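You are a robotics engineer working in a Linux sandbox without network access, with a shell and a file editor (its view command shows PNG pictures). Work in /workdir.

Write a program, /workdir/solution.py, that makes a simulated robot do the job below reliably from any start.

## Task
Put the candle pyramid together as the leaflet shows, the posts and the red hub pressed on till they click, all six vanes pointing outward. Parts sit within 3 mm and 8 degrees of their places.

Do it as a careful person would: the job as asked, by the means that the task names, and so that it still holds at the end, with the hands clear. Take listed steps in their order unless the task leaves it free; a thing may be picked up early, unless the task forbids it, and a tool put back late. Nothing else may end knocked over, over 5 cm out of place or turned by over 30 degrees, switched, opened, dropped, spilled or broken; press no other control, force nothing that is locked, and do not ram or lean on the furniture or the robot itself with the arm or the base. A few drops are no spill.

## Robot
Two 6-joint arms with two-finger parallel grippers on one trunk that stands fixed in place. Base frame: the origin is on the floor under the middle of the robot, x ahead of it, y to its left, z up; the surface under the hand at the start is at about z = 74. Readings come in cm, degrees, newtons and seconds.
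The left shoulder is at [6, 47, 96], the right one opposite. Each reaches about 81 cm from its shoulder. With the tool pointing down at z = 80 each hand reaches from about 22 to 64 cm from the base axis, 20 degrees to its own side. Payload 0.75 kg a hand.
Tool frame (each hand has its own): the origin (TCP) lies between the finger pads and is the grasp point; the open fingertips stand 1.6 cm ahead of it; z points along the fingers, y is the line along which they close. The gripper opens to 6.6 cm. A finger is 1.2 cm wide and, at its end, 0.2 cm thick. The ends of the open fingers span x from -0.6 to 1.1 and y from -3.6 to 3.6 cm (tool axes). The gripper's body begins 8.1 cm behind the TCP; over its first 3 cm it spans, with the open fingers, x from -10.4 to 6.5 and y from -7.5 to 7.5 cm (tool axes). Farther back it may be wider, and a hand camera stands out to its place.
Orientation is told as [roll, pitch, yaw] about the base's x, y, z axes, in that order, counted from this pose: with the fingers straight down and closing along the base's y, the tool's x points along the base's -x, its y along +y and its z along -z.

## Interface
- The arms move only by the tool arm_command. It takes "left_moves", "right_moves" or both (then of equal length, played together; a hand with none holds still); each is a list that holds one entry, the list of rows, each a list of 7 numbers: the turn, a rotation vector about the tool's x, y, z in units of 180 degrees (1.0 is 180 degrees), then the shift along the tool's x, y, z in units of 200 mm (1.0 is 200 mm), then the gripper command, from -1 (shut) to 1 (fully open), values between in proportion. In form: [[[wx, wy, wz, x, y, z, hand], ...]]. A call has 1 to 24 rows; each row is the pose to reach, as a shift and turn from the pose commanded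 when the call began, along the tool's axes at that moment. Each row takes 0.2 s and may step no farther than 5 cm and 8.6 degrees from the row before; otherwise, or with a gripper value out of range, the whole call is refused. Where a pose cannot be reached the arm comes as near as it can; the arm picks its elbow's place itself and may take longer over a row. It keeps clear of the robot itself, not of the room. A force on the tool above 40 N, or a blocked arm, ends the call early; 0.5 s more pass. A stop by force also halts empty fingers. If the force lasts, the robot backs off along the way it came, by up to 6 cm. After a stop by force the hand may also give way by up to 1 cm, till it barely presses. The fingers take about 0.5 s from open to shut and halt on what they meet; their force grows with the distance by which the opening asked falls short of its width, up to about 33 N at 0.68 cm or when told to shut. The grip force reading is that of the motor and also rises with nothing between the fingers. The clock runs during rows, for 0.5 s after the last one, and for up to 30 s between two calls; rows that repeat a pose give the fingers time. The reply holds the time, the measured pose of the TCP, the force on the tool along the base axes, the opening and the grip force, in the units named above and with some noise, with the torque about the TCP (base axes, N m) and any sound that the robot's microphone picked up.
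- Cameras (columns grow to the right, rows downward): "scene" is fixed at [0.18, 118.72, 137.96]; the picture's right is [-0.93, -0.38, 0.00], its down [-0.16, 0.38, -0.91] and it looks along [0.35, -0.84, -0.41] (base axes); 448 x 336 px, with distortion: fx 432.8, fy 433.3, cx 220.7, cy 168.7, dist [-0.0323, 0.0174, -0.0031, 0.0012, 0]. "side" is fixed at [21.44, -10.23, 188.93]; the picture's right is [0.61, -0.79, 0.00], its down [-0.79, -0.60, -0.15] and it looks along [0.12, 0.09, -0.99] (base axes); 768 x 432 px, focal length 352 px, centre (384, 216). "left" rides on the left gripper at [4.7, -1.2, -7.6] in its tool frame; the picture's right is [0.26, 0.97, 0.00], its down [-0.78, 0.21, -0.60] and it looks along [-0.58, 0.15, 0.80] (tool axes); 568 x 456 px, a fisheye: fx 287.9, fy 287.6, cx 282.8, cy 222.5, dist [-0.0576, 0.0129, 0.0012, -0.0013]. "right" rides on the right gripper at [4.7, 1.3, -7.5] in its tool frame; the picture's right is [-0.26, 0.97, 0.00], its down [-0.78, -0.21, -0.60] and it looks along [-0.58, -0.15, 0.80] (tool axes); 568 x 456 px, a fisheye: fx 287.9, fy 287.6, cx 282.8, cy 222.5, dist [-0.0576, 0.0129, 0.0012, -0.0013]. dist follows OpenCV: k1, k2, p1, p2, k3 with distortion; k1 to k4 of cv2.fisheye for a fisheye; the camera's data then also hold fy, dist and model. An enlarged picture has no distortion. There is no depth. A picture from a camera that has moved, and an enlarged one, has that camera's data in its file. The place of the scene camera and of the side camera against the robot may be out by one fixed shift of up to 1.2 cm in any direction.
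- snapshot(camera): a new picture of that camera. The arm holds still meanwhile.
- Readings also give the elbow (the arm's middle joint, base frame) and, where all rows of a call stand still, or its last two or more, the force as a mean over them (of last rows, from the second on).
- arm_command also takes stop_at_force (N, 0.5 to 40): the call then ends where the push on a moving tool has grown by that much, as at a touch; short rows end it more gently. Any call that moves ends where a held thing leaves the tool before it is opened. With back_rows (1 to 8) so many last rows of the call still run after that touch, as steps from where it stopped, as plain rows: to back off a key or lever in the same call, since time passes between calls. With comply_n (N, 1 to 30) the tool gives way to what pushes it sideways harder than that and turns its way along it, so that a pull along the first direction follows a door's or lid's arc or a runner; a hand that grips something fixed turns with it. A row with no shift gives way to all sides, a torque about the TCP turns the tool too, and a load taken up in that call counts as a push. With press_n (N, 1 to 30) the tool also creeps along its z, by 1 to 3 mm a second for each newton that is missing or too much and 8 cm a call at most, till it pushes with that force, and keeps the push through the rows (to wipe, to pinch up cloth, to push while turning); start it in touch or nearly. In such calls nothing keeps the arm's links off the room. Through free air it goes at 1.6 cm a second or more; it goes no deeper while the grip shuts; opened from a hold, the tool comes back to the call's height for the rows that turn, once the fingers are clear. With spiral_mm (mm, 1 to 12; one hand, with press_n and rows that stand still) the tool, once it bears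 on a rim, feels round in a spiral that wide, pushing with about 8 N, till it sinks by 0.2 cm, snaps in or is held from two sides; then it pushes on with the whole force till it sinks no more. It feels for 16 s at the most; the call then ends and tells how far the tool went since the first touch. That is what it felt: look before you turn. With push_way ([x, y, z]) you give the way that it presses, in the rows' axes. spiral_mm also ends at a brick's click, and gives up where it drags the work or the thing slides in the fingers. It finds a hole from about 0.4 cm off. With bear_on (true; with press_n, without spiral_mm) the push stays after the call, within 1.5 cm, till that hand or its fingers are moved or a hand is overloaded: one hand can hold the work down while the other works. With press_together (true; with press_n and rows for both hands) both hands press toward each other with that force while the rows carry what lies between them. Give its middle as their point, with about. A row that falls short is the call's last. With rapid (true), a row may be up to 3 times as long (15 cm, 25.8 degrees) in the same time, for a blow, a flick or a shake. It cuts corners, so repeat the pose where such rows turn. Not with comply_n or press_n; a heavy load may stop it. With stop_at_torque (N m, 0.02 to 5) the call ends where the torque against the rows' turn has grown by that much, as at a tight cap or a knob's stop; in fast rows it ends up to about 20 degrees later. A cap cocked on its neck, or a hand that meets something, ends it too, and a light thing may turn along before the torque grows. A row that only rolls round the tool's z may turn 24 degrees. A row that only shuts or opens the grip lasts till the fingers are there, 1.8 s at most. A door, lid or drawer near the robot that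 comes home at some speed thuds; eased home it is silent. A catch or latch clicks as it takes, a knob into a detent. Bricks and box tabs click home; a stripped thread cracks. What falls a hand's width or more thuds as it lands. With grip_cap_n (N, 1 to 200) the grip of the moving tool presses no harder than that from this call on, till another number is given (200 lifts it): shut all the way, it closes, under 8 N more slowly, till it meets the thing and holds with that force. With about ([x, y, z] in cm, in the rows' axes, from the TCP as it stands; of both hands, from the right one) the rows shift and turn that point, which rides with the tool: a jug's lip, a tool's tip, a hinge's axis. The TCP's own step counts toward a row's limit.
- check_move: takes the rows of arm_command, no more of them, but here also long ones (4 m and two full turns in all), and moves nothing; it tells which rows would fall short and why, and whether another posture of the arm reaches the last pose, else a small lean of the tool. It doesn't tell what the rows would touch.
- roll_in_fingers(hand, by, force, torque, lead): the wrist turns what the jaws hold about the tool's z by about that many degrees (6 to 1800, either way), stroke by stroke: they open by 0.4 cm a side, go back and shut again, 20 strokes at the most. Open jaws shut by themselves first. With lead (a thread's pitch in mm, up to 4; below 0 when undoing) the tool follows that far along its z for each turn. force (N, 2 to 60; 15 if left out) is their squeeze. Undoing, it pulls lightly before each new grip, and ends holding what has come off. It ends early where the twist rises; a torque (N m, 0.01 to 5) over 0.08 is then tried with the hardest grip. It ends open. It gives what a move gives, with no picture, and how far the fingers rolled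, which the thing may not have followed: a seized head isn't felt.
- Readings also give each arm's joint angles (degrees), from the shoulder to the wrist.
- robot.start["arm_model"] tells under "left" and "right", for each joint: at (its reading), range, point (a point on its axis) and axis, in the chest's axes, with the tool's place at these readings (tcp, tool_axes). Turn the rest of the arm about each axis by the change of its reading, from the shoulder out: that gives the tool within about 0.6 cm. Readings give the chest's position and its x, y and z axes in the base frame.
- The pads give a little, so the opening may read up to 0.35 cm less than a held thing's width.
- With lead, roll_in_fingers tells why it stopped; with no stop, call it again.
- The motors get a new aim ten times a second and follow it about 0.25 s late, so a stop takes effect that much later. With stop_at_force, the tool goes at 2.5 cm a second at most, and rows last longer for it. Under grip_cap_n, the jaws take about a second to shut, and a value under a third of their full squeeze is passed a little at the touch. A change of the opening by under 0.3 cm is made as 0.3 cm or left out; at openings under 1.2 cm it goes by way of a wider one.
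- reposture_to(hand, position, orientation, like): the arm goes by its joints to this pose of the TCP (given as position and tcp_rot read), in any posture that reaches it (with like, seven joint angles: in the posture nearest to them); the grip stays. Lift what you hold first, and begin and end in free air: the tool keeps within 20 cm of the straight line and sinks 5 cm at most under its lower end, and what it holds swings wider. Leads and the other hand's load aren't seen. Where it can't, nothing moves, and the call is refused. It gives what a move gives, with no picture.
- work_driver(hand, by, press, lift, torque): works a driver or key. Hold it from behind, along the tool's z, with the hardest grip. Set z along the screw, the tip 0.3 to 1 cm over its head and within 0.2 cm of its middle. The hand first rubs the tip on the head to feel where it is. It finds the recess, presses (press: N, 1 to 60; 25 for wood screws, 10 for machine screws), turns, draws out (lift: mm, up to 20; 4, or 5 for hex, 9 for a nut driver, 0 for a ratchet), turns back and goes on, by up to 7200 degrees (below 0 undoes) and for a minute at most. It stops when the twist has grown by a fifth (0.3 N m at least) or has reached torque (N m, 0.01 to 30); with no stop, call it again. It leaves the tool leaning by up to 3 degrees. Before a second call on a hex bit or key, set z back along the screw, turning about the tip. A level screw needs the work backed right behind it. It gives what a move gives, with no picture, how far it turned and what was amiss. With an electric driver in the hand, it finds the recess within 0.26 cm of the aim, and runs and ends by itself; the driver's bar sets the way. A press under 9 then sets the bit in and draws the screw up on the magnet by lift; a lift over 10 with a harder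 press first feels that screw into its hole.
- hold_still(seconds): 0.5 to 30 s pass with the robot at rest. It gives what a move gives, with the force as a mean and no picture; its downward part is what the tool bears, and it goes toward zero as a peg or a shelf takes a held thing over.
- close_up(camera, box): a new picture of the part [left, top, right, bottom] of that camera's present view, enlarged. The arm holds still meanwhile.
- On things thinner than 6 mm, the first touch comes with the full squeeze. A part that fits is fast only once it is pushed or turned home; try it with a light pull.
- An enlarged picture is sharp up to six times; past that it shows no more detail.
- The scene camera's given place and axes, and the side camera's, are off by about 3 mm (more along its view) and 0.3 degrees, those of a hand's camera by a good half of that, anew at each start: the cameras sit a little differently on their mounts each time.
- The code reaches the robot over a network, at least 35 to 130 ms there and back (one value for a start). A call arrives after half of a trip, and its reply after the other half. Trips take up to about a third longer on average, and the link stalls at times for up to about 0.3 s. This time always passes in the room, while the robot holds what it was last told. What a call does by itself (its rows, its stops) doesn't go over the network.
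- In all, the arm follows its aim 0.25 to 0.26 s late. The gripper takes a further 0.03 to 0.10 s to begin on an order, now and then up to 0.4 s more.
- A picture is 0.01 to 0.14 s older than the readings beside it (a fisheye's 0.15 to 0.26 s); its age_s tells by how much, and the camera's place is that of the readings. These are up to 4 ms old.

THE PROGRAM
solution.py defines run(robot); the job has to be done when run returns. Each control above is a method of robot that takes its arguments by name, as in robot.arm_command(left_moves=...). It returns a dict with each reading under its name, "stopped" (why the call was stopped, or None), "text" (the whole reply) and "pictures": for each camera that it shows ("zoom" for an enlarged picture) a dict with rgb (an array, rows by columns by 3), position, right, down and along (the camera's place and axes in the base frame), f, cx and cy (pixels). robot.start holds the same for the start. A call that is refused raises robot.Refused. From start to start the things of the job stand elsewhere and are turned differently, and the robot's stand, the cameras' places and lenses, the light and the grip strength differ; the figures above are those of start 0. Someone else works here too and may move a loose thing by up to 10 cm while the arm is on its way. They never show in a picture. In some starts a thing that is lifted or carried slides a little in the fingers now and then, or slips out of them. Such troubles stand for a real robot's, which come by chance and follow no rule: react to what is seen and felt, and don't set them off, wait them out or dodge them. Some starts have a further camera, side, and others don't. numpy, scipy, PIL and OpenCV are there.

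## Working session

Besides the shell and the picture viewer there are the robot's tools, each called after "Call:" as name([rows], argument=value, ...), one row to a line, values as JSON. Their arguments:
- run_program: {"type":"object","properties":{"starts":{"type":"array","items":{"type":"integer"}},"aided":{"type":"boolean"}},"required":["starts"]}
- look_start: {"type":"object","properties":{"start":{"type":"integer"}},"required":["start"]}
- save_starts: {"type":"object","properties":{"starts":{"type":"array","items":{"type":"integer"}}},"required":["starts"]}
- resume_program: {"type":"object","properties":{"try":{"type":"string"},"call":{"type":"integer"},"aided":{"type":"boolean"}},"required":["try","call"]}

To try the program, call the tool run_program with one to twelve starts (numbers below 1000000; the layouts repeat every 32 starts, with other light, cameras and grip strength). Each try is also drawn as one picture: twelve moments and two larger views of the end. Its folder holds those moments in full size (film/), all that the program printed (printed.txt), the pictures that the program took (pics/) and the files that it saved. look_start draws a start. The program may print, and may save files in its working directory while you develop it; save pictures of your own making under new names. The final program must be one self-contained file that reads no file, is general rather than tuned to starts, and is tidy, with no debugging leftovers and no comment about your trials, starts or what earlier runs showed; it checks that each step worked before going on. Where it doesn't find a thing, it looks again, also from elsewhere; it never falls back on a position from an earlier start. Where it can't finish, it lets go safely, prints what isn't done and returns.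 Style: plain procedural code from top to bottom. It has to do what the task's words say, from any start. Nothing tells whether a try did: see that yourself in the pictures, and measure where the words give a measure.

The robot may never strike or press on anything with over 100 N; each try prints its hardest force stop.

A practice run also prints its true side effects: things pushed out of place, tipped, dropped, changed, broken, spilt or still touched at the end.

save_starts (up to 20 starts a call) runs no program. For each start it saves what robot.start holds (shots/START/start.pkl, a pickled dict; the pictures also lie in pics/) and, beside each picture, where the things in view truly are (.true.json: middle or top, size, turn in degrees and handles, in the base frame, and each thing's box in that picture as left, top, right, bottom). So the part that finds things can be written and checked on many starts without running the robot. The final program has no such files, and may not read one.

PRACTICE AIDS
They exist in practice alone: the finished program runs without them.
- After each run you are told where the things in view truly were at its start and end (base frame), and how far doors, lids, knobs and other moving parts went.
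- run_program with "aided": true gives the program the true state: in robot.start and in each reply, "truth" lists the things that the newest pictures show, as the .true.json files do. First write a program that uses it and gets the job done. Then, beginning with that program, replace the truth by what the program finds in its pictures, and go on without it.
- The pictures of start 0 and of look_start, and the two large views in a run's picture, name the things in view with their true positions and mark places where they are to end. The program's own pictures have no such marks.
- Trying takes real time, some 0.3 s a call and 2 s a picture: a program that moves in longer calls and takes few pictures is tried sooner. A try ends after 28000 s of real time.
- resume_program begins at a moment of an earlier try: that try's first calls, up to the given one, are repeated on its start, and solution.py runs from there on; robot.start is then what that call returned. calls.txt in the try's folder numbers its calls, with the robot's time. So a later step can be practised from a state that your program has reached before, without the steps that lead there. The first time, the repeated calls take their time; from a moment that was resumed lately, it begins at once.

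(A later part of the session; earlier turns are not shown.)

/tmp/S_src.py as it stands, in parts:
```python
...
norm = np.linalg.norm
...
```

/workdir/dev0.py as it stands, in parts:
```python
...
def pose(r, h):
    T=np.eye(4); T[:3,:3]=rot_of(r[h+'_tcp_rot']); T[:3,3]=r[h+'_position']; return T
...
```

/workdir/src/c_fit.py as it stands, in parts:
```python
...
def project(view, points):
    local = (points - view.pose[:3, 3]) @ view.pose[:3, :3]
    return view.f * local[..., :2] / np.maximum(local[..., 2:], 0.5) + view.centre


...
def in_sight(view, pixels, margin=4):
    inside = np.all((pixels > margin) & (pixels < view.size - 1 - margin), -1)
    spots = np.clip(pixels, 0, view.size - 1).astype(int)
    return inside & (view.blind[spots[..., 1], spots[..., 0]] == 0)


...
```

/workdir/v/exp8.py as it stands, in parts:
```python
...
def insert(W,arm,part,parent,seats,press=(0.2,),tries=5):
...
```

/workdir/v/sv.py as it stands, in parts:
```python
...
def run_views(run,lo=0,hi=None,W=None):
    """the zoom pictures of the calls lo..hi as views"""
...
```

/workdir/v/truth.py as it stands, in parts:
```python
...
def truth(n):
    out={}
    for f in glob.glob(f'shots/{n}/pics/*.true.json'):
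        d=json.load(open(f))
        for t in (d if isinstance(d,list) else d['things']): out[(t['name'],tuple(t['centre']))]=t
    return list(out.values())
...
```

```bash
cd /workdir; cat src/n_survey.py v/dev.py v/t27.py; cat v/sv.py v/x1.py
```

```text
# ------------------------------------------------------------ looking over the table

TABLE_SPOTS = np.array([(x, y, 76) for x in range(26, 81, 6) for y in range(-54, 49, 6)], float)
# Till the leaflet is found, it may stand anywhere behind this.
FAR_WALL = cloud_of([box_corners((64, 66), (-120, 60), (92, 108))], 1.5)
BASE_RIM = np.array([polar(11, bearing) for bearing in range(0, 360, 30)])


def new_world(robot):
    return Record(robot=robot, arms={side: new_arm(robot, side) for side in ("left", "right")}, parts=[], fixtures=FAR_WALL,
                  table=TABLE_HEIGHT, unknown=0, chance=np.random.default_rng(0), tuning=np.zeros(24), spoiled={})


def missing(world, kind):
    """How many parts of the kind are unknown or lost."""
    return len(STEPS[kind].seats) - sum(part.kind == kind and not (part.lost and is_loose(part)) for part in world.parts)


def lookouts(world, arm, points, count, distances, ways):
    """Postures from which the camera sees the points from new sides; ways lists from where they were seen."""
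    chance, room = world.chance, room_for(world, arm)
    room.table += world.unknown
    turns = np.array([tool_turn(*angles) for angles in chance.uniform((-15, -180, -45), (55, 180, 45), (5000, 3))])
    sights = turns @ SIGHT
    eyes = chance.choice(points, len(turns)) - sights * chance.uniform(*distances, (len(turns), 1))
    poses = np.array([frame(eye - R @ arm.mount[:3, 3], R) for eye, R in zip(eyes, turns)])
    q, strain = easiest_postures(arm.shoulder, poses)
    easy = (strain < 1.5) & (poses[:, 2, 3] > room.table + 3) & (eyes[:, 0] > 20)
    q, eyes, sights = q[easy], eyes[easy], sights[easy]
    toward, nearness = unit(points - eyes[:, None]), distances[0] / norm(points - eyes[:, None], axis=2)
    worth = ((toward * sights[:, None]).sum(2) > 0.93) * np.minimum(1.4 * nearness, 1) ** 2
    chosen, usable = [], np.ones(len(q), bool)
    while len(chosen) < count and usable.any():
        novelty = np.min([norm(toward - way, axis=2) for way in ways] + [np.full(worth.shape, 0.6)], 0)
        seen = sum(way.any(1) for way in ways)
        k = np.argmax(usable * (0.01 + (worth * novelty / (1 + seen) ** 1.5).sum(1)))
        usable[k] = False
        if all(arm_gap(r, arm, q[k], FULL_OPENING, arm.load) > 2.4 for r in (room, *sweep_of_vanes(world))):
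            chosen.append(q[k])
            ways.append(toward[k] * (worth[k] > 0)[:, None])
    return chosen


def tour(world, arm, points, count, distances, ways, framed=None):
    """Takes pictures of the points from many sides, keeping above the height that a missing part may have."""
    world.unknown = max([np.ptp(SOLIDS[kind].corners, axis=0).max() + 1.5 for kind in STEPS if missing(world, kind)], default=0)
    if not other_arm(world, arm).load:
        park(world, other_arm(world, arm))
    stops, views = lookouts(world, arm, points, count, distances, ways), []
    while stops:
        q = stops.pop(np.argmin([travel(arm, arm.q, stop) for stop in stops]))
        if go(world, arm, q, None if arm.load else FULL_OPENING):
            views.append(look(arm, framed))
            mask_fingers(views[-1])
    world.unknown = 0
    return views


def balance_white(arm, views):
    """Takes the colour cast out of a camera's pictures, by the mat."""
    pixels = np.hstack([view.rgb[::6, ::6] * view.gains for view in views])
    colour = np.median(pixels[likeness(tones(pixels), PAINT_TABLE[PAINTS.index("mat")]) > 0.5], 0)
    gains = np.clip(np.nan_to_num(MAT_COLOUR * colour[1] / colour, nan=1), 0.9, 1.1).astype(np.float32)
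    arm.gains = arm.gains * gains
    for view in views:
        view.gains = arm.gains


def spot_base(views):
    """Where a brown disc of the base's size lies, or None."""
    brown = paint_field(views, TABLE_HEIGHT)[PAINTS.index("brown"), round(BASE_TOP / LAYER)]
    radius = norm(np.mgrid[-55:56, -55:56], axis=0) * CELL
    disc, beside = radius < 10, (radius > 13) & (radius < 16)
    fitting = cv2.filter2D(brown.copy(), -1, disc / disc.sum() - beside / beside.sum())
    cell = np.array(np.unravel_index(fitting.argmax(), fitting.shape))
    return frame([*(FIELD_CORNER + CELL * cell), TABLE_HEIGHT + BASE_TOP]) if fitting.max() > 0.4 else None


def tune_by_base(world, views, base):
    """Calibrates the arms by the views that show the base. Returns its pose, or None if too few do."""
    S, slack = SHAPES["base"], (4, 4, 6, 2, 2, 2)
    shares = [in_sight(view, project(view, apply(base, BASE_RIM))).mean() for view in views]
    showing = [views[k] for k in np.argsort(shares)[::-1] if shares[k] > 0.4]
    bearings = [bearing_of(best_spin([view], S, fit([view], [guess(S, slide(view, S, base, 6), slack)]).pose, (), 60)[:3, 0])
                for view in showing[:7]]
    base = base @ spin(min(bearings, key=lambda b: abs(wrap(np.subtract(bearings, b), 120)).sum(), default=0) * EZ)
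    for reach in (6, 2):
        fits = [(view, fit([view], [guess(S, slide(view, S, base, reach), slack)])) for view in showing]
        sightings = [sighting(view, found) for view, found in fits if found.score > 0.45]
        if any(sum(s.arm is arm for s in sightings) < 4 for arm in world.arms.values()):
            return None
        base = calibrate(world, sightings, base)
        for view in views:
            locate(view)
    return base


def note_fixtures(world, views, field):
    """Finds the mat, the leaflet and the racks. The bench to the right of the mat holds someone else's things."""
    world.mat = mat_of(field)
    for kind in ("leaflet", *RACKS):
        world.parts += [new_part(kind, found.pose) for found in find(world, views, field, kind, LYING[kind][0])]
    front, right = world.mat[0]
    bench = np.array([(x, right - beyond, world.table + z) for x in (front, 85)
                      for beyond, z in ((5.8, 0), (5.8, 3), (8.3, 8), (30, 8), (30, 0))])
    world.fixtures = np.vstack([cloud_of([bench], 0.8)] + [FAR_WALL] * (first_of(world, "leaflet") is None))


def refit_racks(world, views):
    """Once it is known what lies on a rack, its size and its ends show better."""
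    for rack in [part for part in world.parts if part.kind in RACKS]:
        starts = [rack.pose @ frame(shift * EX) for shift in sorted(np.arange(-9, 9.1, 1.2), key=abs)]
        known = [part for part in world.parts if part is not rack]
        fits = {kind: best_fit(world, views, kind, starts, known) for kind in RACKS}
        rack.kind = max(fits, key=lambda kind: fits[kind].score)
        rack.pose = fits[rack.kind].pose


def take_stock(world, views):
    """Adds the things that the views show and that are not yet known. Returns whether all are known."""
    field = paint_field(views, world.table)
    if len(world.parts) == 1:
        note_fixtures(world, views, field)
    for kind in STEPS:
        lost = [part for part in world.parts if part.kind == kind and part.lost and is_loose(part)]
        for found in find(world, views, field, kind, missing(world, kind)) if missing(world, kind) else []:
            if lost:
                lost.sort(key=lambda part: norm(part.pose[:3, 3] - found.pose[:3, 3]))
                part = lost.pop(0)
                part.pose, part.lost = found.pose, False
            else:
                world.parts.append(new_part(kind, found.pose))
    return not any(missing(world, kind) for kind in STEPS)


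def survey(world):
    """Looks over the table, calibrates by the base, and finds the parts. Returns whether the base was found."""
    views, ways = [], []
    for _ in range(3):
        for arm in world.arms.values():
            new = tour(world, arm, TABLE_SPOTS, 12, (30, 44), ways)
            if new:
                balance_white(arm, new)
            views += new
        base = None if world.parts else spot_base(views)
        if base is not None:
            for arm in list(world.arms.values())[::-1]:
                views += tour(world, arm, base[None, :3, 3], 5, (28, 50), [], apply(base, BASE_RIM))
            base = tune_by_base(world, views, base)
            world.parts = [] if base is None else [new_part("base", base)]
        if world.parts and take_stock(world, views):
            break
    refit_racks(world, views)
    return bool(world.parts)
np.set_printoptions(precision=2,suppress=True,linewidth=200)
import pickle as _pk, time as _tm, os as _os, re as _re
class Trace:
    def __init__(s,robot,n=0): s._r=robot; s.start=robot.start; s.Refused=robot.Refused; s.n=n; s.t=0; s.last=None
    def __getattr__(s,name):
        f=getattr(s._r,name)
        def g(**k):
            s.n+=1
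            try: r=f(**k)
            except s.Refused as e: say('    REFUSED',name,str(e)[:150]); raise
            s.t=r.get('time_s',s.t); s.last=r
            extra=[l for l in r.get('text','').split('\n') if _re.search('click|thud|crack|sound|heard|slid|left the',l)]
            if r.get('stopped') or extra: say('   ',name,'STOP=%s'%str(r.get('stopped'))[:110],[e[:60] for e in extra if e[:7]!='stopped'])
            return r
        return g
DBG=Record(saved=-1,n=0,moves=[],robot=None)
_log=open('log.txt','w')
def say(*a): print('[%d %.0fs]'%(DBG.robot.n,DBG.robot.t),*a,flush=True,file=_log)
def snap(tag,view,items=()):
    im=view.rgb[:,:,::-1].copy()
    for S,T in items:
        E=seen_edges(view,S,T,most=1500)
        for p in E.pixels.round().astype(int): im[p[1]:p[1]+2,p[0]:p[0]+1]=(255,60,255)
    DBG.n+=1; cv2.putText(im,'%d %s'%(DBG.n,tag),(4,20),0,0.65,(0,255,255),2); cv2.imwrite('d%03d_%s.jpg'%(DBG.n,tag.split()[0]),im,[1,85])
_look=look; _looks=open('looks.txt','w')
def look(arm,*a,**k):
    v=_look(arm,*a,**k); print(__import__('json').dumps([arm.side,v.joints.tolist(),v.opening]),file=_looks,flush=True); return v
_follow=follow
def follow(arm,path,*a,**k):
    s=_follow(arm,path,*a,**k)
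    if s: say('follow:',s,arm.q-path[-1])
    return s
_refit=refit
def refit(world,views,part,*a,**k):
    t=_tm.time(); old=pose_of(part); f=_refit(world,views,part,*a,**k); m=MIDDLES[part.kind]
    snap('%s %.2f n%d'%(part.kind,f.score,f.count),views[-1],[(SHAPES[part.kind],f.pose)])
    say('  d%d fit'%DBG.n,part.kind,views[-1].arm.side[0],'%.2f n%d'%(f.score,f.count),'turn',turn_of(f.pose@inv(old)).round(1),'shift',apply(f.pose,m)-apply(old,m),'%.1fs'%(_tm.time()-t))
    return f
_settle=settle
def settle(arm,point,*a,**k):
    f=arm.force; m=point-arm.pose[:3,3]; r=_settle(arm,point,*a,**k); say('  settle',(100*m).round(),f.round(),'->',(100*(point-arm.pose[:3,3])).round(),arm.force.round()); return r
_go=go
def go(world,arm,goal,*a,**k):
    r=_go(world,arm,goal,*a,**k)
    if not r: say('go failed',arm.side,arm.q,goal)
    return r
def save(world):
    arms=list(world.arms.values()); keep=[(a.robot,a.reply) for a in arms]; r=world.robot
    if r.n==DBG.saved: return
    for a in arms: a.robot=None; a.reply=None
    world.robot=None; lens=[a.lens for a in arms]; DBG.saved=r.n
    for a in arms: a.lens={**a.lens,'rgb':np.zeros(a.lens['rgb'].shape[:2]+(0,),np.uint8)}
    class P(_pk.Pickler):
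        def reducer_override(s,o):
            if isinstance(o,Record): return (__import__('argparse').Namespace,(),o.__dict__)
            return NotImplemented
    with open('ck_%d_%.1f.pkl'%(r.n,r.t),'wb') as f: P(f).dump((world,r.n))
    for a,(x,y),l in zip(arms,keep,lens): a.robot,a.reply,a.lens=x,y,l
    world.robot=r
def restore(robot):
    class U(_pk.Unpickler):
        def find_class(s,m,n): return Record if n=='Namespace' else super().find_class(m,n)
    import glob
    st=robot.hold_still(seconds=0.5); t=st['time_s']; best=None
    for f in sorted(glob.glob('/workdir/runs/*/ck_*.pkl')):
        dt=abs(float(f.split('_')[-1][:-4])-t)
        if dt<40:
            world,n=U(open(f,'rb')).load()
            d=sum(norm(a.read[:3,3]-st[a.side+'_position']) for a in world.arms.values())+dt/100
            if best is None or d<=best[0]: best=(d,world,n,f)
    d,world,n,f=best; print('restored',f,round(d,2),t)
    robot=DBG.robot=world.robot=Trace(robot,n+1); robot.t=t
    for a in world.arms.values(): a.robot=robot; a.reply=st; take_reading(a,st); a.aim=None
    for p in world.parts: p.failures=0
    world.spoiled={}; h=first_of(world,'hub')
    if h.parent is not None and h.parent.kind=='turntable': h.seat=h.parent.seat@h.seat; h.parent=h.parent.parent
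    if 'patch' in globals(): patch(world)
    return world
def logged(name,fmt):
    f=globals()[name]
    def g(*a,**k):
        t=_tm.time(); r=f(*a,**k); say(name,fmt(r,*a),'(%.0fs)'%(_tm.time()-t)); return r
    globals()[name]=g
def _w(w): return 'cost %.1f %s by %d'%(w.cost,w.act,w.by)+(' %s tilt %d w%.1f/%.1f at %s'%(w.arm.side,angle(w.stance.pose[:3,2],-EZ),w.grasp.width,w.grasp.plain.width,w.part.pose[:2,3].round()) if w.act=='pick' else ' tilt %d'%angle(w.stance.pose[:3,2],-EZ) if w.act=='place' else ' w%.1f'%w.grasp.width)
for _n in ('pick','hand_over','place'): logged(_n,lambda r,W,p,w:'%s %s open %s clicks %d'%(p.kind,r,[a.opening for a in W.arms.values()],sum(a.clicks for a in W.arms.values())))
logged('swing',lambda r,W,p,by:'%s %d %s'%(p.kind,by,r))

def quiet(name,report):
    f=globals()[name]
    def g(world,part,seat,*a,**k):
        global look,refit
        vs=[]; fs=[]; lk,rf=look,refit
        def look(*a,**k): vs.append(lk(*a,**k)); return vs[-1]
        def refit(*a,**k): fs.append(_refit(*a,**k)); return fs[-1]
        try: r=f(world,part,seat,*a,**k)
        finally: look,refit=lk,rf
        for v in vs: snap(name[4:],v,[(x.shape,x.pose) for x in fs]+([(SHAPES[part.kind],pose_of(part))] if len(fs)==1 else []))
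        t=tip_of(part.kind); sc=' '.join('%.2f/%d'%(x.score,x.count) for x in fs)
        if r is None or r is GONE: say('  d%d'%DBG.n,name[4:],'NOT SEEN' if r is None else 'NOT SEEN GONE',part.kind,sc)
        elif name=='see_seat': say('  d%d'%DBG.n,'seat',part.kind,len(vs),sc,(100*(apply(pose_of(part),t)-apply(r,t))).round(),turn_of(pose_of(part)@inv(r)).round(1))
        else: say('  d%d'%DBG.n,'amiss',part.kind,sc,(100*r.aside[:2]).round(),'h %d lean %.1f'%(100*r.height,r.lean))
        return r
    globals()[name]=g
quiet('see_seat',0); quiet('see_amiss',0)
_push=push_down
def push_down(arm,start,point,force,play=0.0,aside=ORIGIN):
    r=_push(arm,start,point,force,play,aside); say('    push',force,(100*aside[:2]).round(),'read',(100*(arm.pose-links(arm.shoulder,start)[2])[:3,3]).round(),(arm.q-start).round(1),np.round(arm.reply.get(arm.side+'_mean force',arm.force),1)); return r

logged('next_way',lambda r,W,k:'== %s %s'%(k,_w(r) if r.cost<np.inf else 'NO WAY'))
logged('look_for_lost',lambda r,W:'parts %d'%len(W.parts))
logged('set_down',lambda r,W,a:str(r)); logged('inspect',lambda r,W:str(r)); logged('sits_well',lambda r,W,p,*a:'%s %s'%(p.kind,r))
logged('take_stock',lambda r,W,v:'%s views %d %s'%(r,len(v),' '.join('%s%s'%(p.kind[:4],'?'*p.lost) for p in W.parts if is_loose(p) and (p.lost or not r))))
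logged('tune_by_base',lambda r,W,*a:'%s table %.2f %s'%(None if r is None else r[:3,3],W.table,W.tuning.reshape(2,12)[:,:6].ravel()))
logged('press_again',lambda r,W:'missing %d'%missing_clicks(W))
_next_step=next_step
def next_step(world):
    save(world); n=sum(p.parent is not None for p in world.parts)
    if n>DBG.most: DBG.most,DBG.since=n,DBG.robot.t
    if _os.path.exists('/workdir/STOP') or DBG.stop(world) or DBG.robot.t-DBG.since>DBG.patience: raise SystemExit
    return _next_step(world)
DBG.stop=lambda world:False; DBG.most=-1; DBG.patience=420
def run(robot):
    import resource,traceback
    try:
        if 'arm_model' not in robot.start or robot.start.get('time_s',1)>0: world=restore(robot)
        else:
            DBG.robot=Trace(robot); world=new_world(DBG.robot)
            if not survey(world): print('NO BASE'); return
            for p in world.parts: say('  :',p.kind,p.pose[:3,3].round(1),p.pose[:3,2].round(2))
            save(world); say('surveyed; MB',resource.getrusage(0).ru_maxrss//1024)
        if not any(p.parent or p.holder for p in world.parts): turn_base(world)
        assemble(world); finish(world); say('end; MB',resource.getrusage(0).ru_maxrss//1024)
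    except SystemExit: print('stopped by request at',DBG.most,'parts')
    except Exception: print(traceback.format_exc()[-1500:])

_step_to=step_to
def step_to(part,goal,height,free=True):
    r=_step_to(part,goal,height,free)
    if part.kind=='crown' and height<2: say('    step',round(height,2),round(r.aside,2),round(r.height,2),turn_of(pose_of(part)@inv(goal)).round(1))
    return r
_set_fingers=set_fingers
def set_fingers(arm,span,rows,force=FULL_GRIP):
    r=_set_fingers(arm,span,rows,force)
    if span==0: say('    shut',force,arm.opening,arm.reply[arm.side+'_grasp_force'])
    return r
# can dropped parts be picked where they come to lie?
from sv import *
from t20 import pickable
from multiprocessing import Pool
def lying(kind,rng):
    if kind=='vane': return align(unit([(0.07,-0.96,0.26),(0.15,-0.99,0.01),(-0.03,-0.54,0.84)][rng.integers(3)]),EZ)
    return turn({'tree':104.5,'post':90,'candle':90,'turntable':107,'hub':143}[kind]*EY)
def scene(run,kind):
    Ws=[w for w in map(loadw,cks(run)) if any(p.holder and p.kind==kind for p in w.parts)]
    W=Ws[len(Ws)//2]; p=[p for p in W.parts if p.holder][0]; p.holder.load=None; p.holder=None; p.pose=np.eye(4); return W,p
def cases(run,kind,count):
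    W,p=scene(run,kind); rng=np.random.default_rng(int(run[-2:])); start=room_of(W,[p]); base=W.parts[0].pose; k=0
    while k<count:
        r=rng.uniform(5,24); m=base[:3,3]+polar(r,rng.uniform(0,360))
        T=frame([*m[:2],0],turn(rng.uniform(0,360)*EZ)@lying(kind,rng))@frame(-MIDDLES[kind]); on=r<10.5
        T[2,3]+=W.table+0.06+2.4*on-apply(T,SOLIDS[kind].corners)[:,2].min()
        if gap(SOLIDS[kind],T,start.cloud)<0.03 or m[0]<W.mat[0][0] or r<11 and not on: continue
        p.pose=T; k+=1; yield W,p,m,on
def job(a):
    run,kind=a; res=[]; s=None
    for W,p,m,on in cases(run,kind,int(sys.argv[1])):
        p.lost=False; s=new_search(W,kind,free_seats(W,kind)) if s is None else s
        res.append((int(run[-2:]),on,*m[:2],min(norm(m[:2]-a.shoulder[:2]) for a in W.arms.values()),pickable(s,p)))
    return res
if __name__=='__main__':
    runs=['040_start%d'%k for k in (29,30,31,35,50,56,57,58)]
    for kind in sys.argv[2:]:
        t=time.time(); res=np.array(sum(Pool(8).map(job,[(r,kind) for r in runs]),[])); bad=np.isinf(res[:,-1]); out=[]
        for name,s in [('on base',res[:,1]==1)]+[('%d-%d'%(lo,hi),(res[:,1]==0)&(res[:,4]>=lo)&(res[:,4]<hi)) for lo,hi in ((0,58),(58,64),(64,68),(68,72),(72,76),(76,99))]: out.append('%s %d/%d'%(name,bad[s].sum(),s.sum()))
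        print(kind,' | '.join(out),'%.0fs'%(time.time()-t),flush=True)
from devv import *
from truth import truth
import glob,os
from PIL import Image
class Fake:
    def __init__(s,n): s.start=pickle.load(open(f'/workdir/shots/{n}/start.pkl','rb'))
def survey_data(n):
    d=sorted(glob.glob(f'/workdir/runs/*_start{n}/views.pkl'))[-1]; W=new_world(Fake(n)); views=[]
    for r,fn in zip(pickle.load(open(d,'rb')),sorted(glob.glob(os.path.dirname(d)+'/pics/*_zoom.png')),strict=True):
        rgb=np.array(Image.open(fn).convert('RGB'))
        v=view_of(dict(rgb=rgb,f=r['f'],cx=r['centre'][0],cy=r['centre'][1]),np.ones(3,np.float32)); v.arm,v.joints,v.opening,v.read=W.arms[r['side']],r['joints'],r['opening'],r['read']; v.close=r['base']; locate(v); views.append(v)
    return W,views
def calibrated(n):
    W,V=survey_data(n); W.tuning,W.base=pickle.load(open('/workdir/v/cal2.pkl','rb'))[n]; W.table=W.base[2,3]-2.4
    for k,a in enumerate(W.arms.values()): a.offsets=W.tuning[12*k:12*k+6]; a.mount=nudged(a.given_mount,W.tuning[12*k+6:12*k+12],a.given_mount[:3,3]); take_reading(a,W.robot.start)
    for v in V:
        locate(v)
        for c in finger_corners(v.opening+0.0): cv2.fillConvexPoly(v.blind,cv2.convexHull(project(v,apply(v.tool,c)).astype(np.int32)),1)
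    for a in W.arms.values(): balance_white(a,[v for v in V if v.arm is a])
    return W,V
def mosaic(V,z,res=0.1,x0=20,x1=90,y0=-62,y1=52,far=60):
    X,Y=np.meshgrid(np.arange(x1,x0,-res),np.arange(y1,y0,-res),indexing='ij'); P=np.stack([X,Y,0*X+z],-1); ims=[]
    for v in V:
        px=project(v,P).astype(np.float32); ok=in_sight(v,px)&(norm(P-v.pose[:3,3],axis=-1)<far)
        im=cv2.remap(v.rgb*v.gains,px,None,cv2.INTER_LINEAR); im[~ok]=np.nan; ims.append(im.astype(np.float16))
    import warnings; warnings.simplefilter('ignore')
    return np.nan_to_num(np.nanmedian(np.array(ims),0)).clip(0,255).astype(np.uint8)[:,:,::-1].copy()
def cks(run): return sorted(glob.glob(f'/workdir/runs/{run}/ck_*.pkl'),key=lambda f:int(f.split('_')[-2]))
def ck(run,call=0): return loadw([f for f in cks(run) if int(f.split('_')[-2])>=call][0])
def run_views(run,lo=0,hi=None,W=None):
    """the zoom pictures of the calls lo..hi as views"""
    import json
    W=W or ck(run); hi=hi or int(cks(run)[0].split('_')[-2]); d=f'/workdir/runs/{run}'
    calls=[int(l.split()[0]) for l in open(d+'/calls.txt') if 'close_up' in l]
    fs=sorted(glob.glob(d+'/pics/*_zoom.png'),key=lambda f:int(os.path.basename(f).split('_')[0])); V=[]
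    looks=[json.loads(l) for l in open(d+'/looks.txt')] if os.path.exists(d+'/looks.txt') else None
    sides=['left']*12+['right']*17+['left']*5+(['left']*12+['right']*12)*2
    for k,(c,fn) in enumerate(zip(calls,fs)):
        if not lo<=c<=hi: continue
        p=json.load(open(fn[:-3]+'json')); C=campose(p); a=W.arms[looks[k][0] if looks else sides[k]]
        q=np.array(looks[k][1]) if looks else easiest_postures(a.shoulder,C@inv(a.given_mount))[0]
        if not np.isfinite(q[0]): print('no IK',run,k); continue
        v=view_of(dict(p,rgb=np.array(Image.open(fn).convert('RGB'))),a.gains); v.arm,v.joints,v.opening,v.read,v.call=a,q,looks[k][2] if looks else 6.6,C@inv(a.given_mount),c
        locate(v); mask_fingers(v); V.append(v)
    return W,V
DBG.stop=lambda world: is_seated(first_of(world,'hub'))
```

Call:
save_starts(starts=[55,87,85])

```text
shots/55: start.pkl, pics/000_scene.true.json, pics/000_right.true.json, pics/000_left.true.json, pics/000_side.true.json
shots/87: start.pkl, pics/000_scene.true.json, pics/000_right.true.json, pics/000_left.true.json, pics/000_side.true.json
shots/85: start.pkl, pics/000_scene.true.json, pics/000_right.true.json, pics/000_left.true.json, pics/000_side.true.json
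```

```bash
cd /workdir; cat v/truth.py; cat v/t20.py; cat v/ed.py; cat src/a_geom.py | sed -n 1,152p; ls runs/039_start23 | head -20; ls runs/039_start21 | head -5
```

```text
import json,glob,numpy as np
def truth(n):
    out={}
    for f in glob.glob(f'shots/{n}/pics/*.true.json'):
        d=json.load(open(f))
        for t in (d if isinstance(d,list) else d['things']): out[(t['name'],tuple(t['centre']))]=t
    return list(out.values())
if __name__=='__main__':
  for n in range(16):
    T=truth(n); d=lambda t:min(np.hypot(t['centre'][0]-6,t['centre'][1]-s) for s in (47,-47))
    b=[t for t in T if 'base' in t['name']][0]
    print(n,'base',b['centre'][:2],b['yaw'],'|',' '.join('%s(%d,%d)d%d t%d'%(t['name'].split()[-1][:2],*t['centre'][:2],d(t),t['tilt']) for t in T if (d(t)>62 or t['tilt'] not in (0,76) and not 70<t['tilt']<82) and 'base' not in t['name']), '|',{k:sum(k in t['name'] for t in T) for k in ('vane','tree','candle','post','hub')}.values().__repr__()[12:-1])
# can loose trees be picked wherever they stand?
from sv import *
def pickable(s,p):
    best=np.inf
    for o in sorted(pick_options(s,p),key=lambda o:o.bound-o.least):
        if not np.isfinite(o.bound): break
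        c=best_stance(o.room,o.arm,frame(o.higher*EZ)@o.tools,open_span(o.width),3).cost
        if c<np.inf: return c+o.effort
    return best
if __name__=='__main__':
  ims=[]
  for n in map(int,sys.argv[1:]):
    W=ck(f'031_start{n}'); rng=np.random.default_rng(n); base=W.parts[0]; t=first_of(W,'turntable'); trees=[p for p in W.parts if p.kind=='tree']
    start=room_of(W,trees).cloud; t.parent,t.seat=base,STEPS['turntable'].seats[0]; W.parts=[p for p in W.parts if p not in trees[1:]]; p=trees[0]; T0=time.time()
    s=new_search(W,'tree',free_seats(W,'tree')); res=[]
    while len(res)<60:
        T=frame([rng.uniform(W.mat[0][0]+1.5,min(W.mat[0][0]+38,65)),rng.uniform(base.pose[1,3]-3,W.mat[1][1]-3),W.table+1])
        if gap(SOLIDS['tree'],T,start)<0.4: continue
        p.pose=T; res.append((*T[:2,3],pickable(s,p)))
    res=np.array(res); print(n,'mat',W.mat[0],'base',base.pose[:2,3].round(),'posts',[q.pose[:2,3].round() for q in W.parts if q.kind=='post'][1],'fail',res[np.isinf(res[:,2]),:2].round().tolist(),'%.0fs'%(time.time()-T0),flush=True)
def sub(fn,old,new,n=1):
    p='/workdir/'+(fn if '/' in fn else 'src/'+fn+'.py'); s=open(p).read()
    assert s.count(old)>=1,(fn,old[:70]); assert n==0 or s.count(old)==n,(fn,s.count(old),old[:70])
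    open(p,'w').write(s.replace(old,new))
def func(fn,name,new):
    import re
    p='/workdir/'+(fn if '/' in fn else 'src/'+fn+'.py'); s=open(p).read()
    m=re.search(r'^def %s\(.*?(?=\n\n\n|\n*\Z)'%name,s,re.S|re.M); assert m,name
    s=s[:m.start()]+new.strip('\n')+s[m.end():] if new.strip() else s[:m.start()-3]+s[m.end():]
    open(p,'w').write(s)
"""Puts the candle pyramid together in the order of its leaflet.

Lengths are in cm, angles in degrees, poses are 4 x 4 matrices.
"""
from functools import lru_cache

import cv2
import numpy as np
from scipy.linalg import block_diag
from scipy.sparse.csgraph import dijkstra
from scipy.spatial import ConvexHull, cKDTree
from scipy.spatial.transform import Rotation


class Record:
    """A bundle of named values."""

    def __init__(self, **values):
        self.__dict__.update(values)


# ---------------------------------------------------------------- geometry

EX, EY, EZ = np.eye(3)
ORIGIN = np.zeros(3)
inv = np.linalg.inv
norm = np.linalg.norm


def unit(v):
    v = np.asarray(v, float)
    return v / np.maximum(norm(v, axis=-1, keepdims=True), 1e-12)


def turn(vector):
    """Rotation matrix of a rotation vector."""
    return cv2.Rodrigues(np.radians(np.asarray(vector, float)))[0]


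def turn_of(R):
    return Rotation.from_matrix(R[:3, :3]).as_rotvec(degrees=True)


def frame(p=ORIGIN, R=np.eye(3)):
    T = np.eye(4)
    T[:3, :3], T[:3, 3] = R, p
    return T


def spin(vector):
    return frame(R=turn(vector))


def apply(T, points):
    return np.asarray(points, float) @ T[:3, :3].T + T[:3, 3]


def shifted(T, shift):
    return frame(T[:3, 3] + shift, T[:3, :3])


def nudged(T, twist, pivot):
    """T turned by twist[:3] about the pivot and shifted by twist[3:]."""
    R = turn(twist[:3])
    return frame(R @ (T[:3, 3] - pivot) + pivot + twist[3:], R @ T[:3, :3])


def between(A, B, share):
    R = turn(share * turn_of(B[:3, :3] @ A[:3, :3].T)) @ A[:3, :3]
    return frame(A[:3, 3] + share * (B[:3, 3] - A[:3, 3]), R)


def angle(a, b):
    return np.degrees(np.arccos(np.clip(unit(a) @ unit(b), -1, 1)))


def align(a, b):
    """The smallest turn that takes direction a to direction b."""
    axis = np.cross(a, b)
    if norm(axis) < 1e-9:
        axis = np.cross(a, EX if abs(unit(a)[0]) < 0.9 else EY)
    return turn(unit(axis) * angle(a, b))


def polar(radius, bearing, z=0.0):
    return np.array([radius * np.cos(np.radians(bearing)), radius * np.sin(np.radians(bearing)), z])


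def bearing_of(v):
    return np.degrees(np.arctan2(v[1], v[0]))


def wrap(a, period=360.0):
    return (a + period / 2) % period - period / 2


# -------------------------------------------------------------- kinematics

DOWN = np.diag([-1.0, 1.0, -1.0])
WRIST_TO_TOOL = np.array([[0.0, 0.0, 1.0], [0.0, 1.0, 0.0], [-1.0, 0.0, 0.0]])
UPPER_ARM, ELBOW_OFFSET, FOREARM, HAND_LENGTH = 30.0, 5.955, 30.0, 20.0
JOINT_LOW = np.array([-175.0, -104.0, 2.0, -175.0, -105.0, -175.0])
JOINT_HIGH = np.array([175.0, 70.0, 178.0, 175.0, 126.0, 175.0])
JOINT_MARGIN = np.array([6, 0.7, 6, 6, 6, 6])


def tool_turn(tilt, heading, roll=0.0):
    """Tool axes with the fingers leaning from straight down toward the heading."""
    return turn(heading * EZ) @ turn(-tilt * EY) @ DOWN @ turn(roll * EZ)


def links(shoulder, q):
    """Elbow, wrist, tool pose and joint axes; q counts as on the right arm."""
    R1 = turn(q[0] * EZ)
    R2 = R1 @ turn(q[1] * EY)
    R3 = R2 @ turn((q[2] - 90) * EY)
    R4 = R3 @ turn(q[3] * EX)
    R5 = R4 @ turn(q[4] * EY)
    R6 = R5 @ turn(q[5] * EX) @ WRIST_TO_TOOL
    elbow = shoulder + R2 @ [ELBOW_OFFSET, 0.0, UPPER_ARM]
    wrist = elbow + FOREARM * R3[:, 0]
    axes = np.array([EZ, R1[:, 1], R1[:, 1], R3[:, 0], R4[:, 1], R5[:, 0]])
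    return elbow, wrist, frame(wrist + HAND_LENGTH * R6[:, 2], R6), axes


def postures(shoulder, T):
    """The joint angles, elbow up, that reach the poses T with either bend of the wrist; else nan."""
    w = T[..., :3, 3] - HAND_LENGTH * T[..., :3, 2] - shoulder
    upper, reach = np.hypot(UPPER_ARM, ELBOW_OFFSET), norm(w, axis=-1)
    reach = np.where((reach > 12) & (reach < upper + FOREARM - 0.01), reach, np.nan)
    swing, rise = np.arctan2(w[..., 1], w[..., 0]), np.arcsin(w[..., 2] / reach)
    lift = np.pi / 2 - rise - np.arctan2(ELBOW_OFFSET, UPPER_ARM)
    lift -= np.arccos((upper ** 2 + reach ** 2 - FOREARM ** 2) / (2 * upper * reach))
    dip = np.arccos((FOREARM ** 2 + reach ** 2 - upper ** 2) / (2 * FOREARM * reach)) - rise
    along = np.stack([np.cos(dip) * np.cos(swing), np.cos(dip) * np.sin(swing), -np.sin(dip)], -1)
    across = np.stack([-np.sin(swing), np.cos(swing), 0 * swing], -1)
    M = np.stack([along, across, np.cross(along, across)], -2) @ T[..., :3, :3] @ WRIST_TO_TOOL.T
    q = np.degrees(np.stack([swing, lift, dip + np.pi / 2 - lift, np.arctan2(M[..., 1, 0], -M[..., 2, 0]),
                             np.arccos(np.clip(M[..., 0, 0], -1, 1)), np.arctan2(M[..., 0, 1], M[..., 0, 2])], -1))
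    both = np.stack([q, wrap(q * [1, 1, 1, 1, -1, 1] + [0, 0, 0, 180, 0, 180])], -2)
    return np.where(np.all((both > JOINT_LOW) & (both < JOINT_HIGH), -1, keepdims=True), both, np.nan)


def easiest_postures(shoulder, T):
    """For each pose the posture that is farthest from stretch, limits and a straight wrist, and its strain."""
    q = postures(shoulder, T)
    rooms, bend = np.minimum(q - JOINT_LOW, JOINT_HIGH - q), abs(q[..., 4])
    room = rooms.min(-1)
    strain = (np.maximum(60 - q[..., 2], 0) / 22) ** 2 + (np.maximum(30 - bend, 0) / 13) ** 2
    strain += (np.maximum(20 - room, 0) / 10) ** 2 + np.maximum(6 - room, 0) + (q[..., 3] / 120) ** 2 + (q[..., 5] / 220) ** 2
    strain = np.where((q[..., 2] > 21) & (bend > 11) & (rooms > JOINT_MARGIN).all(-1), strain, np.inf)
    return np.where(strain[..., :1] <= strain[..., 1:], q[..., 0, :], q[..., 1, :]), strain.min(-1)
calls.txt
ck_1021_1887.9.pkl
ck_190_373.5.pkl
ck_197_406.4.pkl
ck_217_431.9.pkl
ck_227_453.1.pkl
ck_250_482.4.pkl
ck_260_498.1.pkl
ck_297_545.1.pkl
ck_310_576.1.pkl
ck_318_592.2.pkl
ck_339_623.1.pkl
ck_349_655.1.pkl
ck_376_702.8.pkl
ck_385_720.9.pkl
ck_411_763.2.pkl
ck_418_782.1.pkl
ck_441_820.4.pkl
ck_448_833.4.pkl
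ck_479_882.1.pkl
calls.txt
ck_146_258.4.pkl
ck_153_299.4.pkl
ck_173_324.1.pkl
ck_184_345.6.pkl
```

```bash
cd /workdir; cat > /tmp/a.py <<'E'
import sys; sys.path.insert(0,'v')
from truth import truth
import os
for n in (23,55,87,21,53,85):
    if not os.path.exists(f'shots/{n}'): continue
    print(n,[(t['centre'],t.get('yaw'),t.get('tilt')) for t in truth(n) if 'vane' in t['name']])
E
python3 /tmp/a.py; ls shots; grep -n "vane" runs/039_start21/log.txt | grep -v "fit\|seat\|amiss" | head -40; tail -30 runs/039_start23/printed.txt | cut -c1-200
```

```text
55 [([47.3, -21.4, 75.0], -29.0, 19), ([44.0, -30.3, 75.3], 92.0, 90), ([61.3, -16.8, 75.2], -23.0, 81), ([52.1, -37.8, 75.6], 43.0, 37), ([40.5, -49.5, 70.7], -159.0, 90), ([67.2, -34.7, 75.3], -174.0, 90)]
87 [([47.3, -21.4, 75.0], -29.0, 19), ([44.0, -30.3, 75.3], 92.0, 90), ([61.3, -16.8, 75.2], -23.0, 81), ([52.1, -37.8, 75.6], 43.0, 37), ([40.5, -49.5, 70.7], -159.0, 90), ([67.2, -34.7, 75.3], -174.0, 90)]
85 [([45.0, -23.2, 76.3], -90.0, 2), ([63.9, -1.4, 75.1], 91.0, 76), ([57.1, -26.5, 75.2], 4.0, 85), ([65.8, -42.0, 75.1], -37.0, 76), ([39.2, -40.1, 75.1], -114.0, 76), ([48.8, -34.9, 75.5], 26.0, 35)]
0
1
10
11
12
13
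14
15
2
3
4
5
55
6
7
8
85
87
9
20:[146 258s]   : vane [ 45.3 -37.2  75.2] [-0.22  0.51  0.83]
21:[146 258s]   : vane [ 40.2 -36.6  74.6] [ 0.89 -0.38  0.26]
22:[146 258s]   : vane [ 53.4 -27.7  74.6] [-0.06  0.99  0.1 ]
23:[146 258s]   : vane [ 62.3 -40.5  74.7] [0.58 0.77 0.26]
24:[146 258s]   : vane [64.8 -5.7 74.5] [-0.96 -0.03  0.29]
25:[146 258s]   : vane [ 45.1 -19.5  75.7] [-0.01 -0.03  1.  ]
184:[447 774s] next_way == vane cost 2.0 pick by 0 right tilt 16 w1.2/1.2 at [ 45. -20.] (0s)
189:[454 786s] pick vane True open [6.59, 1.1] clicks 4 (19s)
191:[455 786s] next_way == vane cost 0.7 place by 0 tilt 16 (0s)
196:[475 809s] sits_well vane True (2s)
197:[475 809s] place vane True open [6.59, 2.48] clicks 4 (48s)
198:[475 809s] next_way == vane cost 4.9 pick by 0 right tilt 37 w0.2/0.2 at [ 53. -28.] (2s)
203:[482 823s] pick vane True open [6.59, 0.09] clicks 4 (16s)
205:[483 823s] next_way == vane cost 4.3 pass by 0 w1.2 (0s)
210:[496 852s] hand_over vane True open [1.1, 1.69] clicks 4 (39s)
212:[497 852s] next_way == vane cost 1.0 place by 0 tilt 30 (0s)
217:[521 888s] sits_well vane True (2s)
218:[521 888s] place vane True open [2.48, 6.61] clicks 4 (66s)
219:[521 888s] next_way == vane cost 7.4 pick by -30 right tilt 28 w0.8/0.2 at [ 62. -40.] (8s)
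237:[548 945s] next_way == vane cost 5.5 pick by 0 right tilt 28 w0.8/0.2 at [ 62. -40.] (3s)
242:[557 960s] pick vane True open [2.48, 0.09] clicks 4 (21s)
244:[558 960s] next_way == vane cost 4.3 pass by 0 w1.2 (0s)
249:[571 986s] hand_over vane True open [1.1, 1.69] clicks 4 (40s)
251:[572 986s] next_way == vane cost 0.9 place by 0 tilt 31 (0s)
256:[597 1023s] sits_well vane True (2s)
257:[597 1023s] place vane True open [2.5, 6.59] clicks 4 (84s)
258:[597 1023s] next_way == vane cost 10.0 pick by 0 right tilt 18 w1.1/1.1 at [ 45. -37.] (19s)
263:[604 1048s] pick vane True open [2.5, 1.1] clicks 4 (31s)
265:[605 1048s] next_way == vane cost 7.7 pass by 0 w0.2 (1s)
270:[620 1079s] hand_over vane True open [0.09, 2.48] clicks 4 (50s)
272:[621 1079s] next_way == vane cost 4.3 pass by 0 w1.2 (0s)
277:[635 1105s] hand_over vane True open [1.69, 1.1] clicks 4 (41s)
279:[636 1105s] next_way == vane cost 0.9 place by 0 tilt 29 (0s)
284:[663 1142s] sits_well vane True (3s)
285:[663 1142s] place vane True open [6.57, 2.48] clicks 4 (74s)
286:[663 1142s] next_way == vane cost 10.5 pick by 60 right tilt 24 w1.5/0.2 at [ 40. -37.] (5s)
293:[676 1176s] next_way == vane cost 8.0 pick by 0 right tilt 24 w1.5/0.2 at [ 40. -37.] (4s)
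298:[683 1192s] pick vane True open [6.57, 0.09] clicks 4 (20s)
300:[684 1192s] next_way == vane cost 4.4 pass by 0 w1.2 (0s)
305:[694 1214s] hand_over vane True open [1.12, 1.69] clicks 4 (38s)
stopped by request at 13 parts
```

```bash
cd /workdir; cat > /tmp/a.py <<'E'
from sv import *
W,V=run_views('039_start23')
P=np.array([40.5,-49.5,74.3]); ims=[]
for v in sorted(V,key=lambda v:norm(v.pose[:3,3]-P)):
    px=project(v,P)
    if in_sight(v,px,40) and len(ims)<12:
        x,y=px.round().astype(int); im=cv2.resize(v.rgb[y-40:y+40,x-40:x+40,::-1],None,fx=4,fy=4,interpolation=cv2.INTER_CUBIC); cv2.putText(im,'%d %s'%(v.call,(v.pose[:3,3]-P).round()),(2,16),0,0.5,(0,255,255),1); ims.append(im)
while len(ims)%4: ims.append(0*ims[0])
cv2.imwrite('v/a.png',np.vstack([np.hstack(ims[i:i+4]) for i in range(0,len(ims),4)]))
print(W.mat,W.table,V[0].rgb.shape,V[0].f); print([(p.kind,p.pose[:3,3].round(1)) for p in W.parts])
E
./py /tmp/a.py; cat src/c_fit.py
```

```text
[[ 29.7 -50.4]
 [ 95.7  44.4]] 74.00964008935723 (568, 568, 3) 357.8
[('base', array([53.9, -3.5, 76.4])), ('leaflet', array([75.3, -7. , 74.1])), ('wide rack', array([41.4, 31. , 73.9])), ('wide rack', array([43.4, 16.8, 74. ])), ('wide rack', array([ 38. , -37. ,  73.9])), ('long rack', array([ 56.5, -34.4,  73.9])), ('long rack', array([ 56.8, -19.9,  74. ])), ('turntable', array([53. , 17.1, 75.4])), ('tree', array([70.5, 21.8, 74.9])), ('tree', array([36.7,  3.8, 75. ])), ('tree', array([38.9, 13.4, 75. ])), ('post', array([41.5, 36.3, 75.7])), ('post', array([41.3, 25.3, 75.7])), ('post', array([41.4, 30.8, 75.7])), ('crown', array([69. , 36.5, 74. ])), ('hub', array([ 35.3, -13.8,  74. ])), ('vane', array([ 43.5, -20.1,  75.3])), ('vane', array([ 57.3, -16.4,  74.6])), ('vane', array([ 44.2, -34.6,  74.7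])), ('vane', array([ 48.8, -41.2,  75.1])), ('vane', array([ 70.5, -34.5,  74.6])), ('candle', array([ 37.9, -42.6,  74. ])), ('candle', array([ 38. , -31.7,  73.9])), ('candle', array([ 37.9, -37.2,  73.9]))]


# ------------------------------------------------------- fitting to pictures

def view_of(picture, gains):
    rgb = cv2.GaussianBlur(picture["rgb"].astype(np.uint8), (0, 0), 0.8)
    return Record(f=picture["f"], centre=np.array([picture["cx"], picture["cy"]]), size=np.array(rgb.shape[1::-1]),
                  rgb=rgb, gains=gains, blind=np.zeros(rgb.shape[:2], np.uint8))


def project(view, points):
    local = (points - view.pose[:3, 3]) @ view.pose[:3, :3]
    return view.f * local[..., :2] / np.maximum(local[..., 2:], 0.5) + view.centre


def rays(view, pixels):
    flat = (np.asarray(pixels, float) - view.centre) / view.f
    return unit(np.concatenate([flat, np.ones(flat.shape[:-1] + (1,))], -1) @ view.pose[:3, :3].T)


def on_level(view, pixels, z):
    way = rays(view, pixels)
    return view.pose[:3, 3] + way * (z - view.pose[2, 3]) / np.minimum(way[..., 2:], -0.05)


def in_sight(view, pixels, margin=4):
    inside = np.all((pixels > margin) & (pixels < view.size - 1 - margin), -1)
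    spots = np.clip(pixels, 0, view.size - 1).astype(int)
    return inside & (view.blind[spots[..., 1], spots[..., 0]] == 0)


def paint_maps(view, paints):
    """The likeness to each of the paints, at half size."""
    tone = tones(cv2.resize(view.rgb, None, fx=0.5, fy=0.5, interpolation=cv2.INTER_AREA) * view.gains)
    return [likeness(tone, PAINT_TABLE[paint]) for paint in paints]


def seen_edges(view, S, T, others=(), most=700):
    """The edge samples of a shape that show in a view, in the shape's frame and in pixels."""
    eye = apply(inv(T), view.pose[:3, 3])
    rows = outline(S, eye)
    index = np.arange(len(rows))
    index = index[in_sight(view, project(view, apply(T, rows[:, :3])))]
    index = index[np.linspace(0, len(index) - 1, min(most, len(index))).astype(int)]
    index = index[~hidden(rows[index, :3] + 0.02 * rows[index, 6:9], eye, S.pieces)]
    if len(others):
        index = index[~hidden(apply(T, rows[index, :3]), view.pose[:3, 3], others)]
    rows = rows[index]
    pixels = project(view, apply(T, rows[:, :3]))
    along, out = (project(view, apply(T, rows[:, :3] + 0.01 * rows[:, k:k + 3])) - pixels for k in (3, 6))
    normals = unit(along[:, ::-1] * [1, -1])
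    normals *= np.where((normals * out).sum(1, keepdims=True) < 0, -1, 1)
    return Record(points=rows[:, :3], pixels=pixels, normals=normals, paints=rows[:, 9].astype(int),
                  kinds=rows[:, 10].astype(int), index=index)


def match_edges(view, E, reach, shaded):
    """For each sample the offset along its normal of the likeliest edge, and its strength."""
    offsets = np.arange(-reach - 4, reach + 5, dtype=np.float32)
    spots = E.pixels[:, None] + offsets[:, None] * E.normals[:, None]
    along = E.normals[:, None, ::-1] * [1, -1]
    colour = sum(cv2.remap(view.rgb, (spots + k * along).astype(np.float32), None, cv2.INTER_LINEAR,
                           borderMode=cv2.BORDER_REPLICATE) * view.gains for k in (-1.5, 0, 1.5)) / 3
    level = np.sqrt(colour + 8)
    step = norm(level[:, 2:] - level[:, :-2], axis=2)
    tone, ranges = tones(colour), PAINT_TABLE[E.paints][:, None]
    inner, outer = likeness(tone[:, 1:-7], ranges), likeness(tone[:, 7:-1], ranges)
    if shaded:
        inner = np.maximum(inner, 0.6 * likeness(tone[:, 1:-7], ranges + SHADE))
    rises = level[:, 6:-2].sum(2) > level[:, 2:-6].sum(2)
    kinds = E.kinds[:, None]
    fitting = np.where(kinds == 0, (0.1 + 0.9 * inner) * (1 - 0.6 * outer),
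                       np.where(kinds == 1, 0.1 + 0.6 * np.minimum(inner, outer), rises * (0.4 + 0.6 * inner)))
    before, here, after = step[:, 2:-4], step[:, 3:-3], step[:, 4:-2]
    strength = fitting * here ** 2 / (here ** 2 + 0.3) * (here >= before) * (here > after)
    strength *= in_sight(view, spots[:, 4:-4], 2)
    best = np.argmax(strength * np.exp(-0.7 * (offsets[4:-4] / reach) ** 2), 1)
    pick = np.arange(len(best)), best
    bend = np.minimum(before[pick] - 2 * here[pick] + after[pick], -1e-6)
    return offsets[4:-4][best] + np.clip(0.5 * (before[pick] - after[pick]) / bend, -0.5, 0.5), strength[pick]


def slide(view, S, T, reach, others=()):
    """T shifted across the line of sight, by up to reach, to where the paints fit best."""
    E = seen_edges(view, S, T, others)
    keep = E.kinds != 1
    if keep.sum() < 10:
        return T
    middle = apply(T, E.points.mean(0))
    depth = (middle - view.pose[:3, 3]) @ view.pose[:3, 2]
    span = int(min(reach * view.f / depth / 2, 140)) + 1
    total = np.zeros((2 * span + 1, 2 * span + 1), np.float32)
    paints = np.unique(E.paints[keep])
    for paint, image in zip(paints, paint_maps(view, paints)):
        chosen = keep & (E.paints == paint)
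        image = cv2.copyMakeBorder(cv2.GaussianBlur(image, (0, 0), 1.2), *[span + 4] * 4, cv2.BORDER_REPLICATE)
        for sign in (-1, 1):
            for u, v in (E.pixels[chosen] / 2 + 2 * sign * E.normals[chosen] + 4.25).astype(int):
                total -= sign * image[v:v + 2 * span + 1, u:u + 2 * span + 1]
    grid = np.arange(-span, span + 1) / span
    total *= 1 - 0.12 * (grid ** 2 + grid[:, None] ** 2)
    v, u = np.unravel_index(total.argmax(), total.shape)
    old = project(view, middle)
    R = align(rays(view, old), rays(view, old + 2 * np.array([u - span, v - span])))
    return shifted(T, R @ (middle - view.pose[:3, 3]) + view.pose[:3, 3] - middle)


def pixel_jacobian(view, points, normals, pivot):
    """How far the points move along their normals for a twist (degrees, cm) about the pivot."""
    local = (points - view.pose[:3, 3]) @ view.pose[:3, :3]
    across = np.hstack([normals, -(normals * local[:, :2]).sum(1, keepdims=True) / local[:, 2:]])
    way = view.f / local[:, 2:] * across @ view.pose[:3, :3].T
    return np.hstack([np.radians(np.cross(points - pivot, way)), way])


def guess(S, T, slack, pivot=ORIGIN, others=(), axes=np.eye(3), shaded=False):
    """A shape whose pose may differ from T by about slack.

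    That is three turns about the pivot, a point of the shape, and three shifts, along the given axes."""
    weights = np.kron(np.eye(2), axes.T) / np.array(slack, float)[:, None]
    return Record(shape=S, pose=T, expected=T, prior=weights.T @ weights, pivot=pivot, others=others, shaded=shaded,
                  agree=np.zeros(0), score=0.0, count=0, info=np.zeros((6, 6)))


def fit(views, guesses, reaches=(18, 12, 8, 5, 3, 2), view_slack=(1e-3,) * 6, most=700):
    """Fits the guesses to the views, of which all but the first may be off by view_slack. Returns the first guess."""
    middle = apply(guesses[0].pose, guesses[0].pivot)
    cameras = [guess(None, view.pose, view_slack, apply(inv(view.pose), middle)) for view in views[1:]]
    unknowns = guesses + cameras
    for reach in reaches:
        matches = []
        for k, g in enumerate(guesses):
            for n, view in enumerate(views):
                E = seen_edges(view, g.shape, g.pose, g.others, most)
                if len(E.points) >= 6:
                    E.owner, E.view, E.grain = k, n, max(1, view.f / norm(apply(g.pose, g.pivot) - view.pose[:3, 3]) / 36)
                    offset, E.strength = match_edges(view, E, round(reach * E.grain), g.shaded)
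                    E.goal = E.pixels + offset[:, None] * E.normals
                    matches.append(E)
        for width in (0.8 * reach, 0.5 * reach, max(0.3 * reach, 0.8)):
            centres = [apply(u.pose, u.pivot) for u in unknowns]
            info, pull = np.zeros((6 * len(unknowns),) * 2), np.zeros(6 * len(unknowns))
            for E in matches:
                view, points = views[E.view], apply(guesses[E.owner].pose, E.points)
                E.miss = ((E.goal - project(view, points)) * E.normals).sum(1) / E.grain
                J = np.zeros((len(points), len(unknowns), 6))
                J[:, E.owner] = pixel_jacobian(view, points, E.normals, centres[E.owner])
                if E.view:
                    J[:, len(guesses) + E.view - 1] = -pixel_jacobian(view, points, E.normals, centres[len(guesses) + E.view - 1])
                J = J.reshape(len(points), -1) / E.grain
                weight = E.strength / (1 + (E.miss / width) ** 2) ** 2 / (4 * width ** 2)
                info += J.T @ (J * weight[:, None])
                pull += J.T @ (weight * E.miss)
            pull += np.concatenate([u.prior @ np.r_[turn_of(u.expected @ inv(u.pose)), apply(u.expected, u.pivot) - centre]
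                                    for u, centre in zip(unknowns, centres)])
            twists = np.linalg.solve(info + block_diag(*[u.prior for u in unknowns]), pull).reshape(-1, 6)
            for u, twist, centre in zip(unknowns, twists, centres):
                u.pose = nudged(u.pose, twist, centre)
            for view, camera in zip(views[1:], cameras):
                view.pose = camera.pose
    for k, g in enumerate(guesses):
        g.agree = np.concatenate([[]] + [np.minimum(1.6 * E.strength, 1) * np.exp(-(E.miss / 2) ** 2)
                                         for E in matches if E.owner == k])
        g.count, g.info = len(g.agree), info[6 * k:6 * k + 6, 6 * k:6 * k + 6]
        g.score, g.views = g.agree.sum() / (g.count + 5), sum(E.owner == k and len(E.points) > 15 for E in matches)
    return guesses[0]
```

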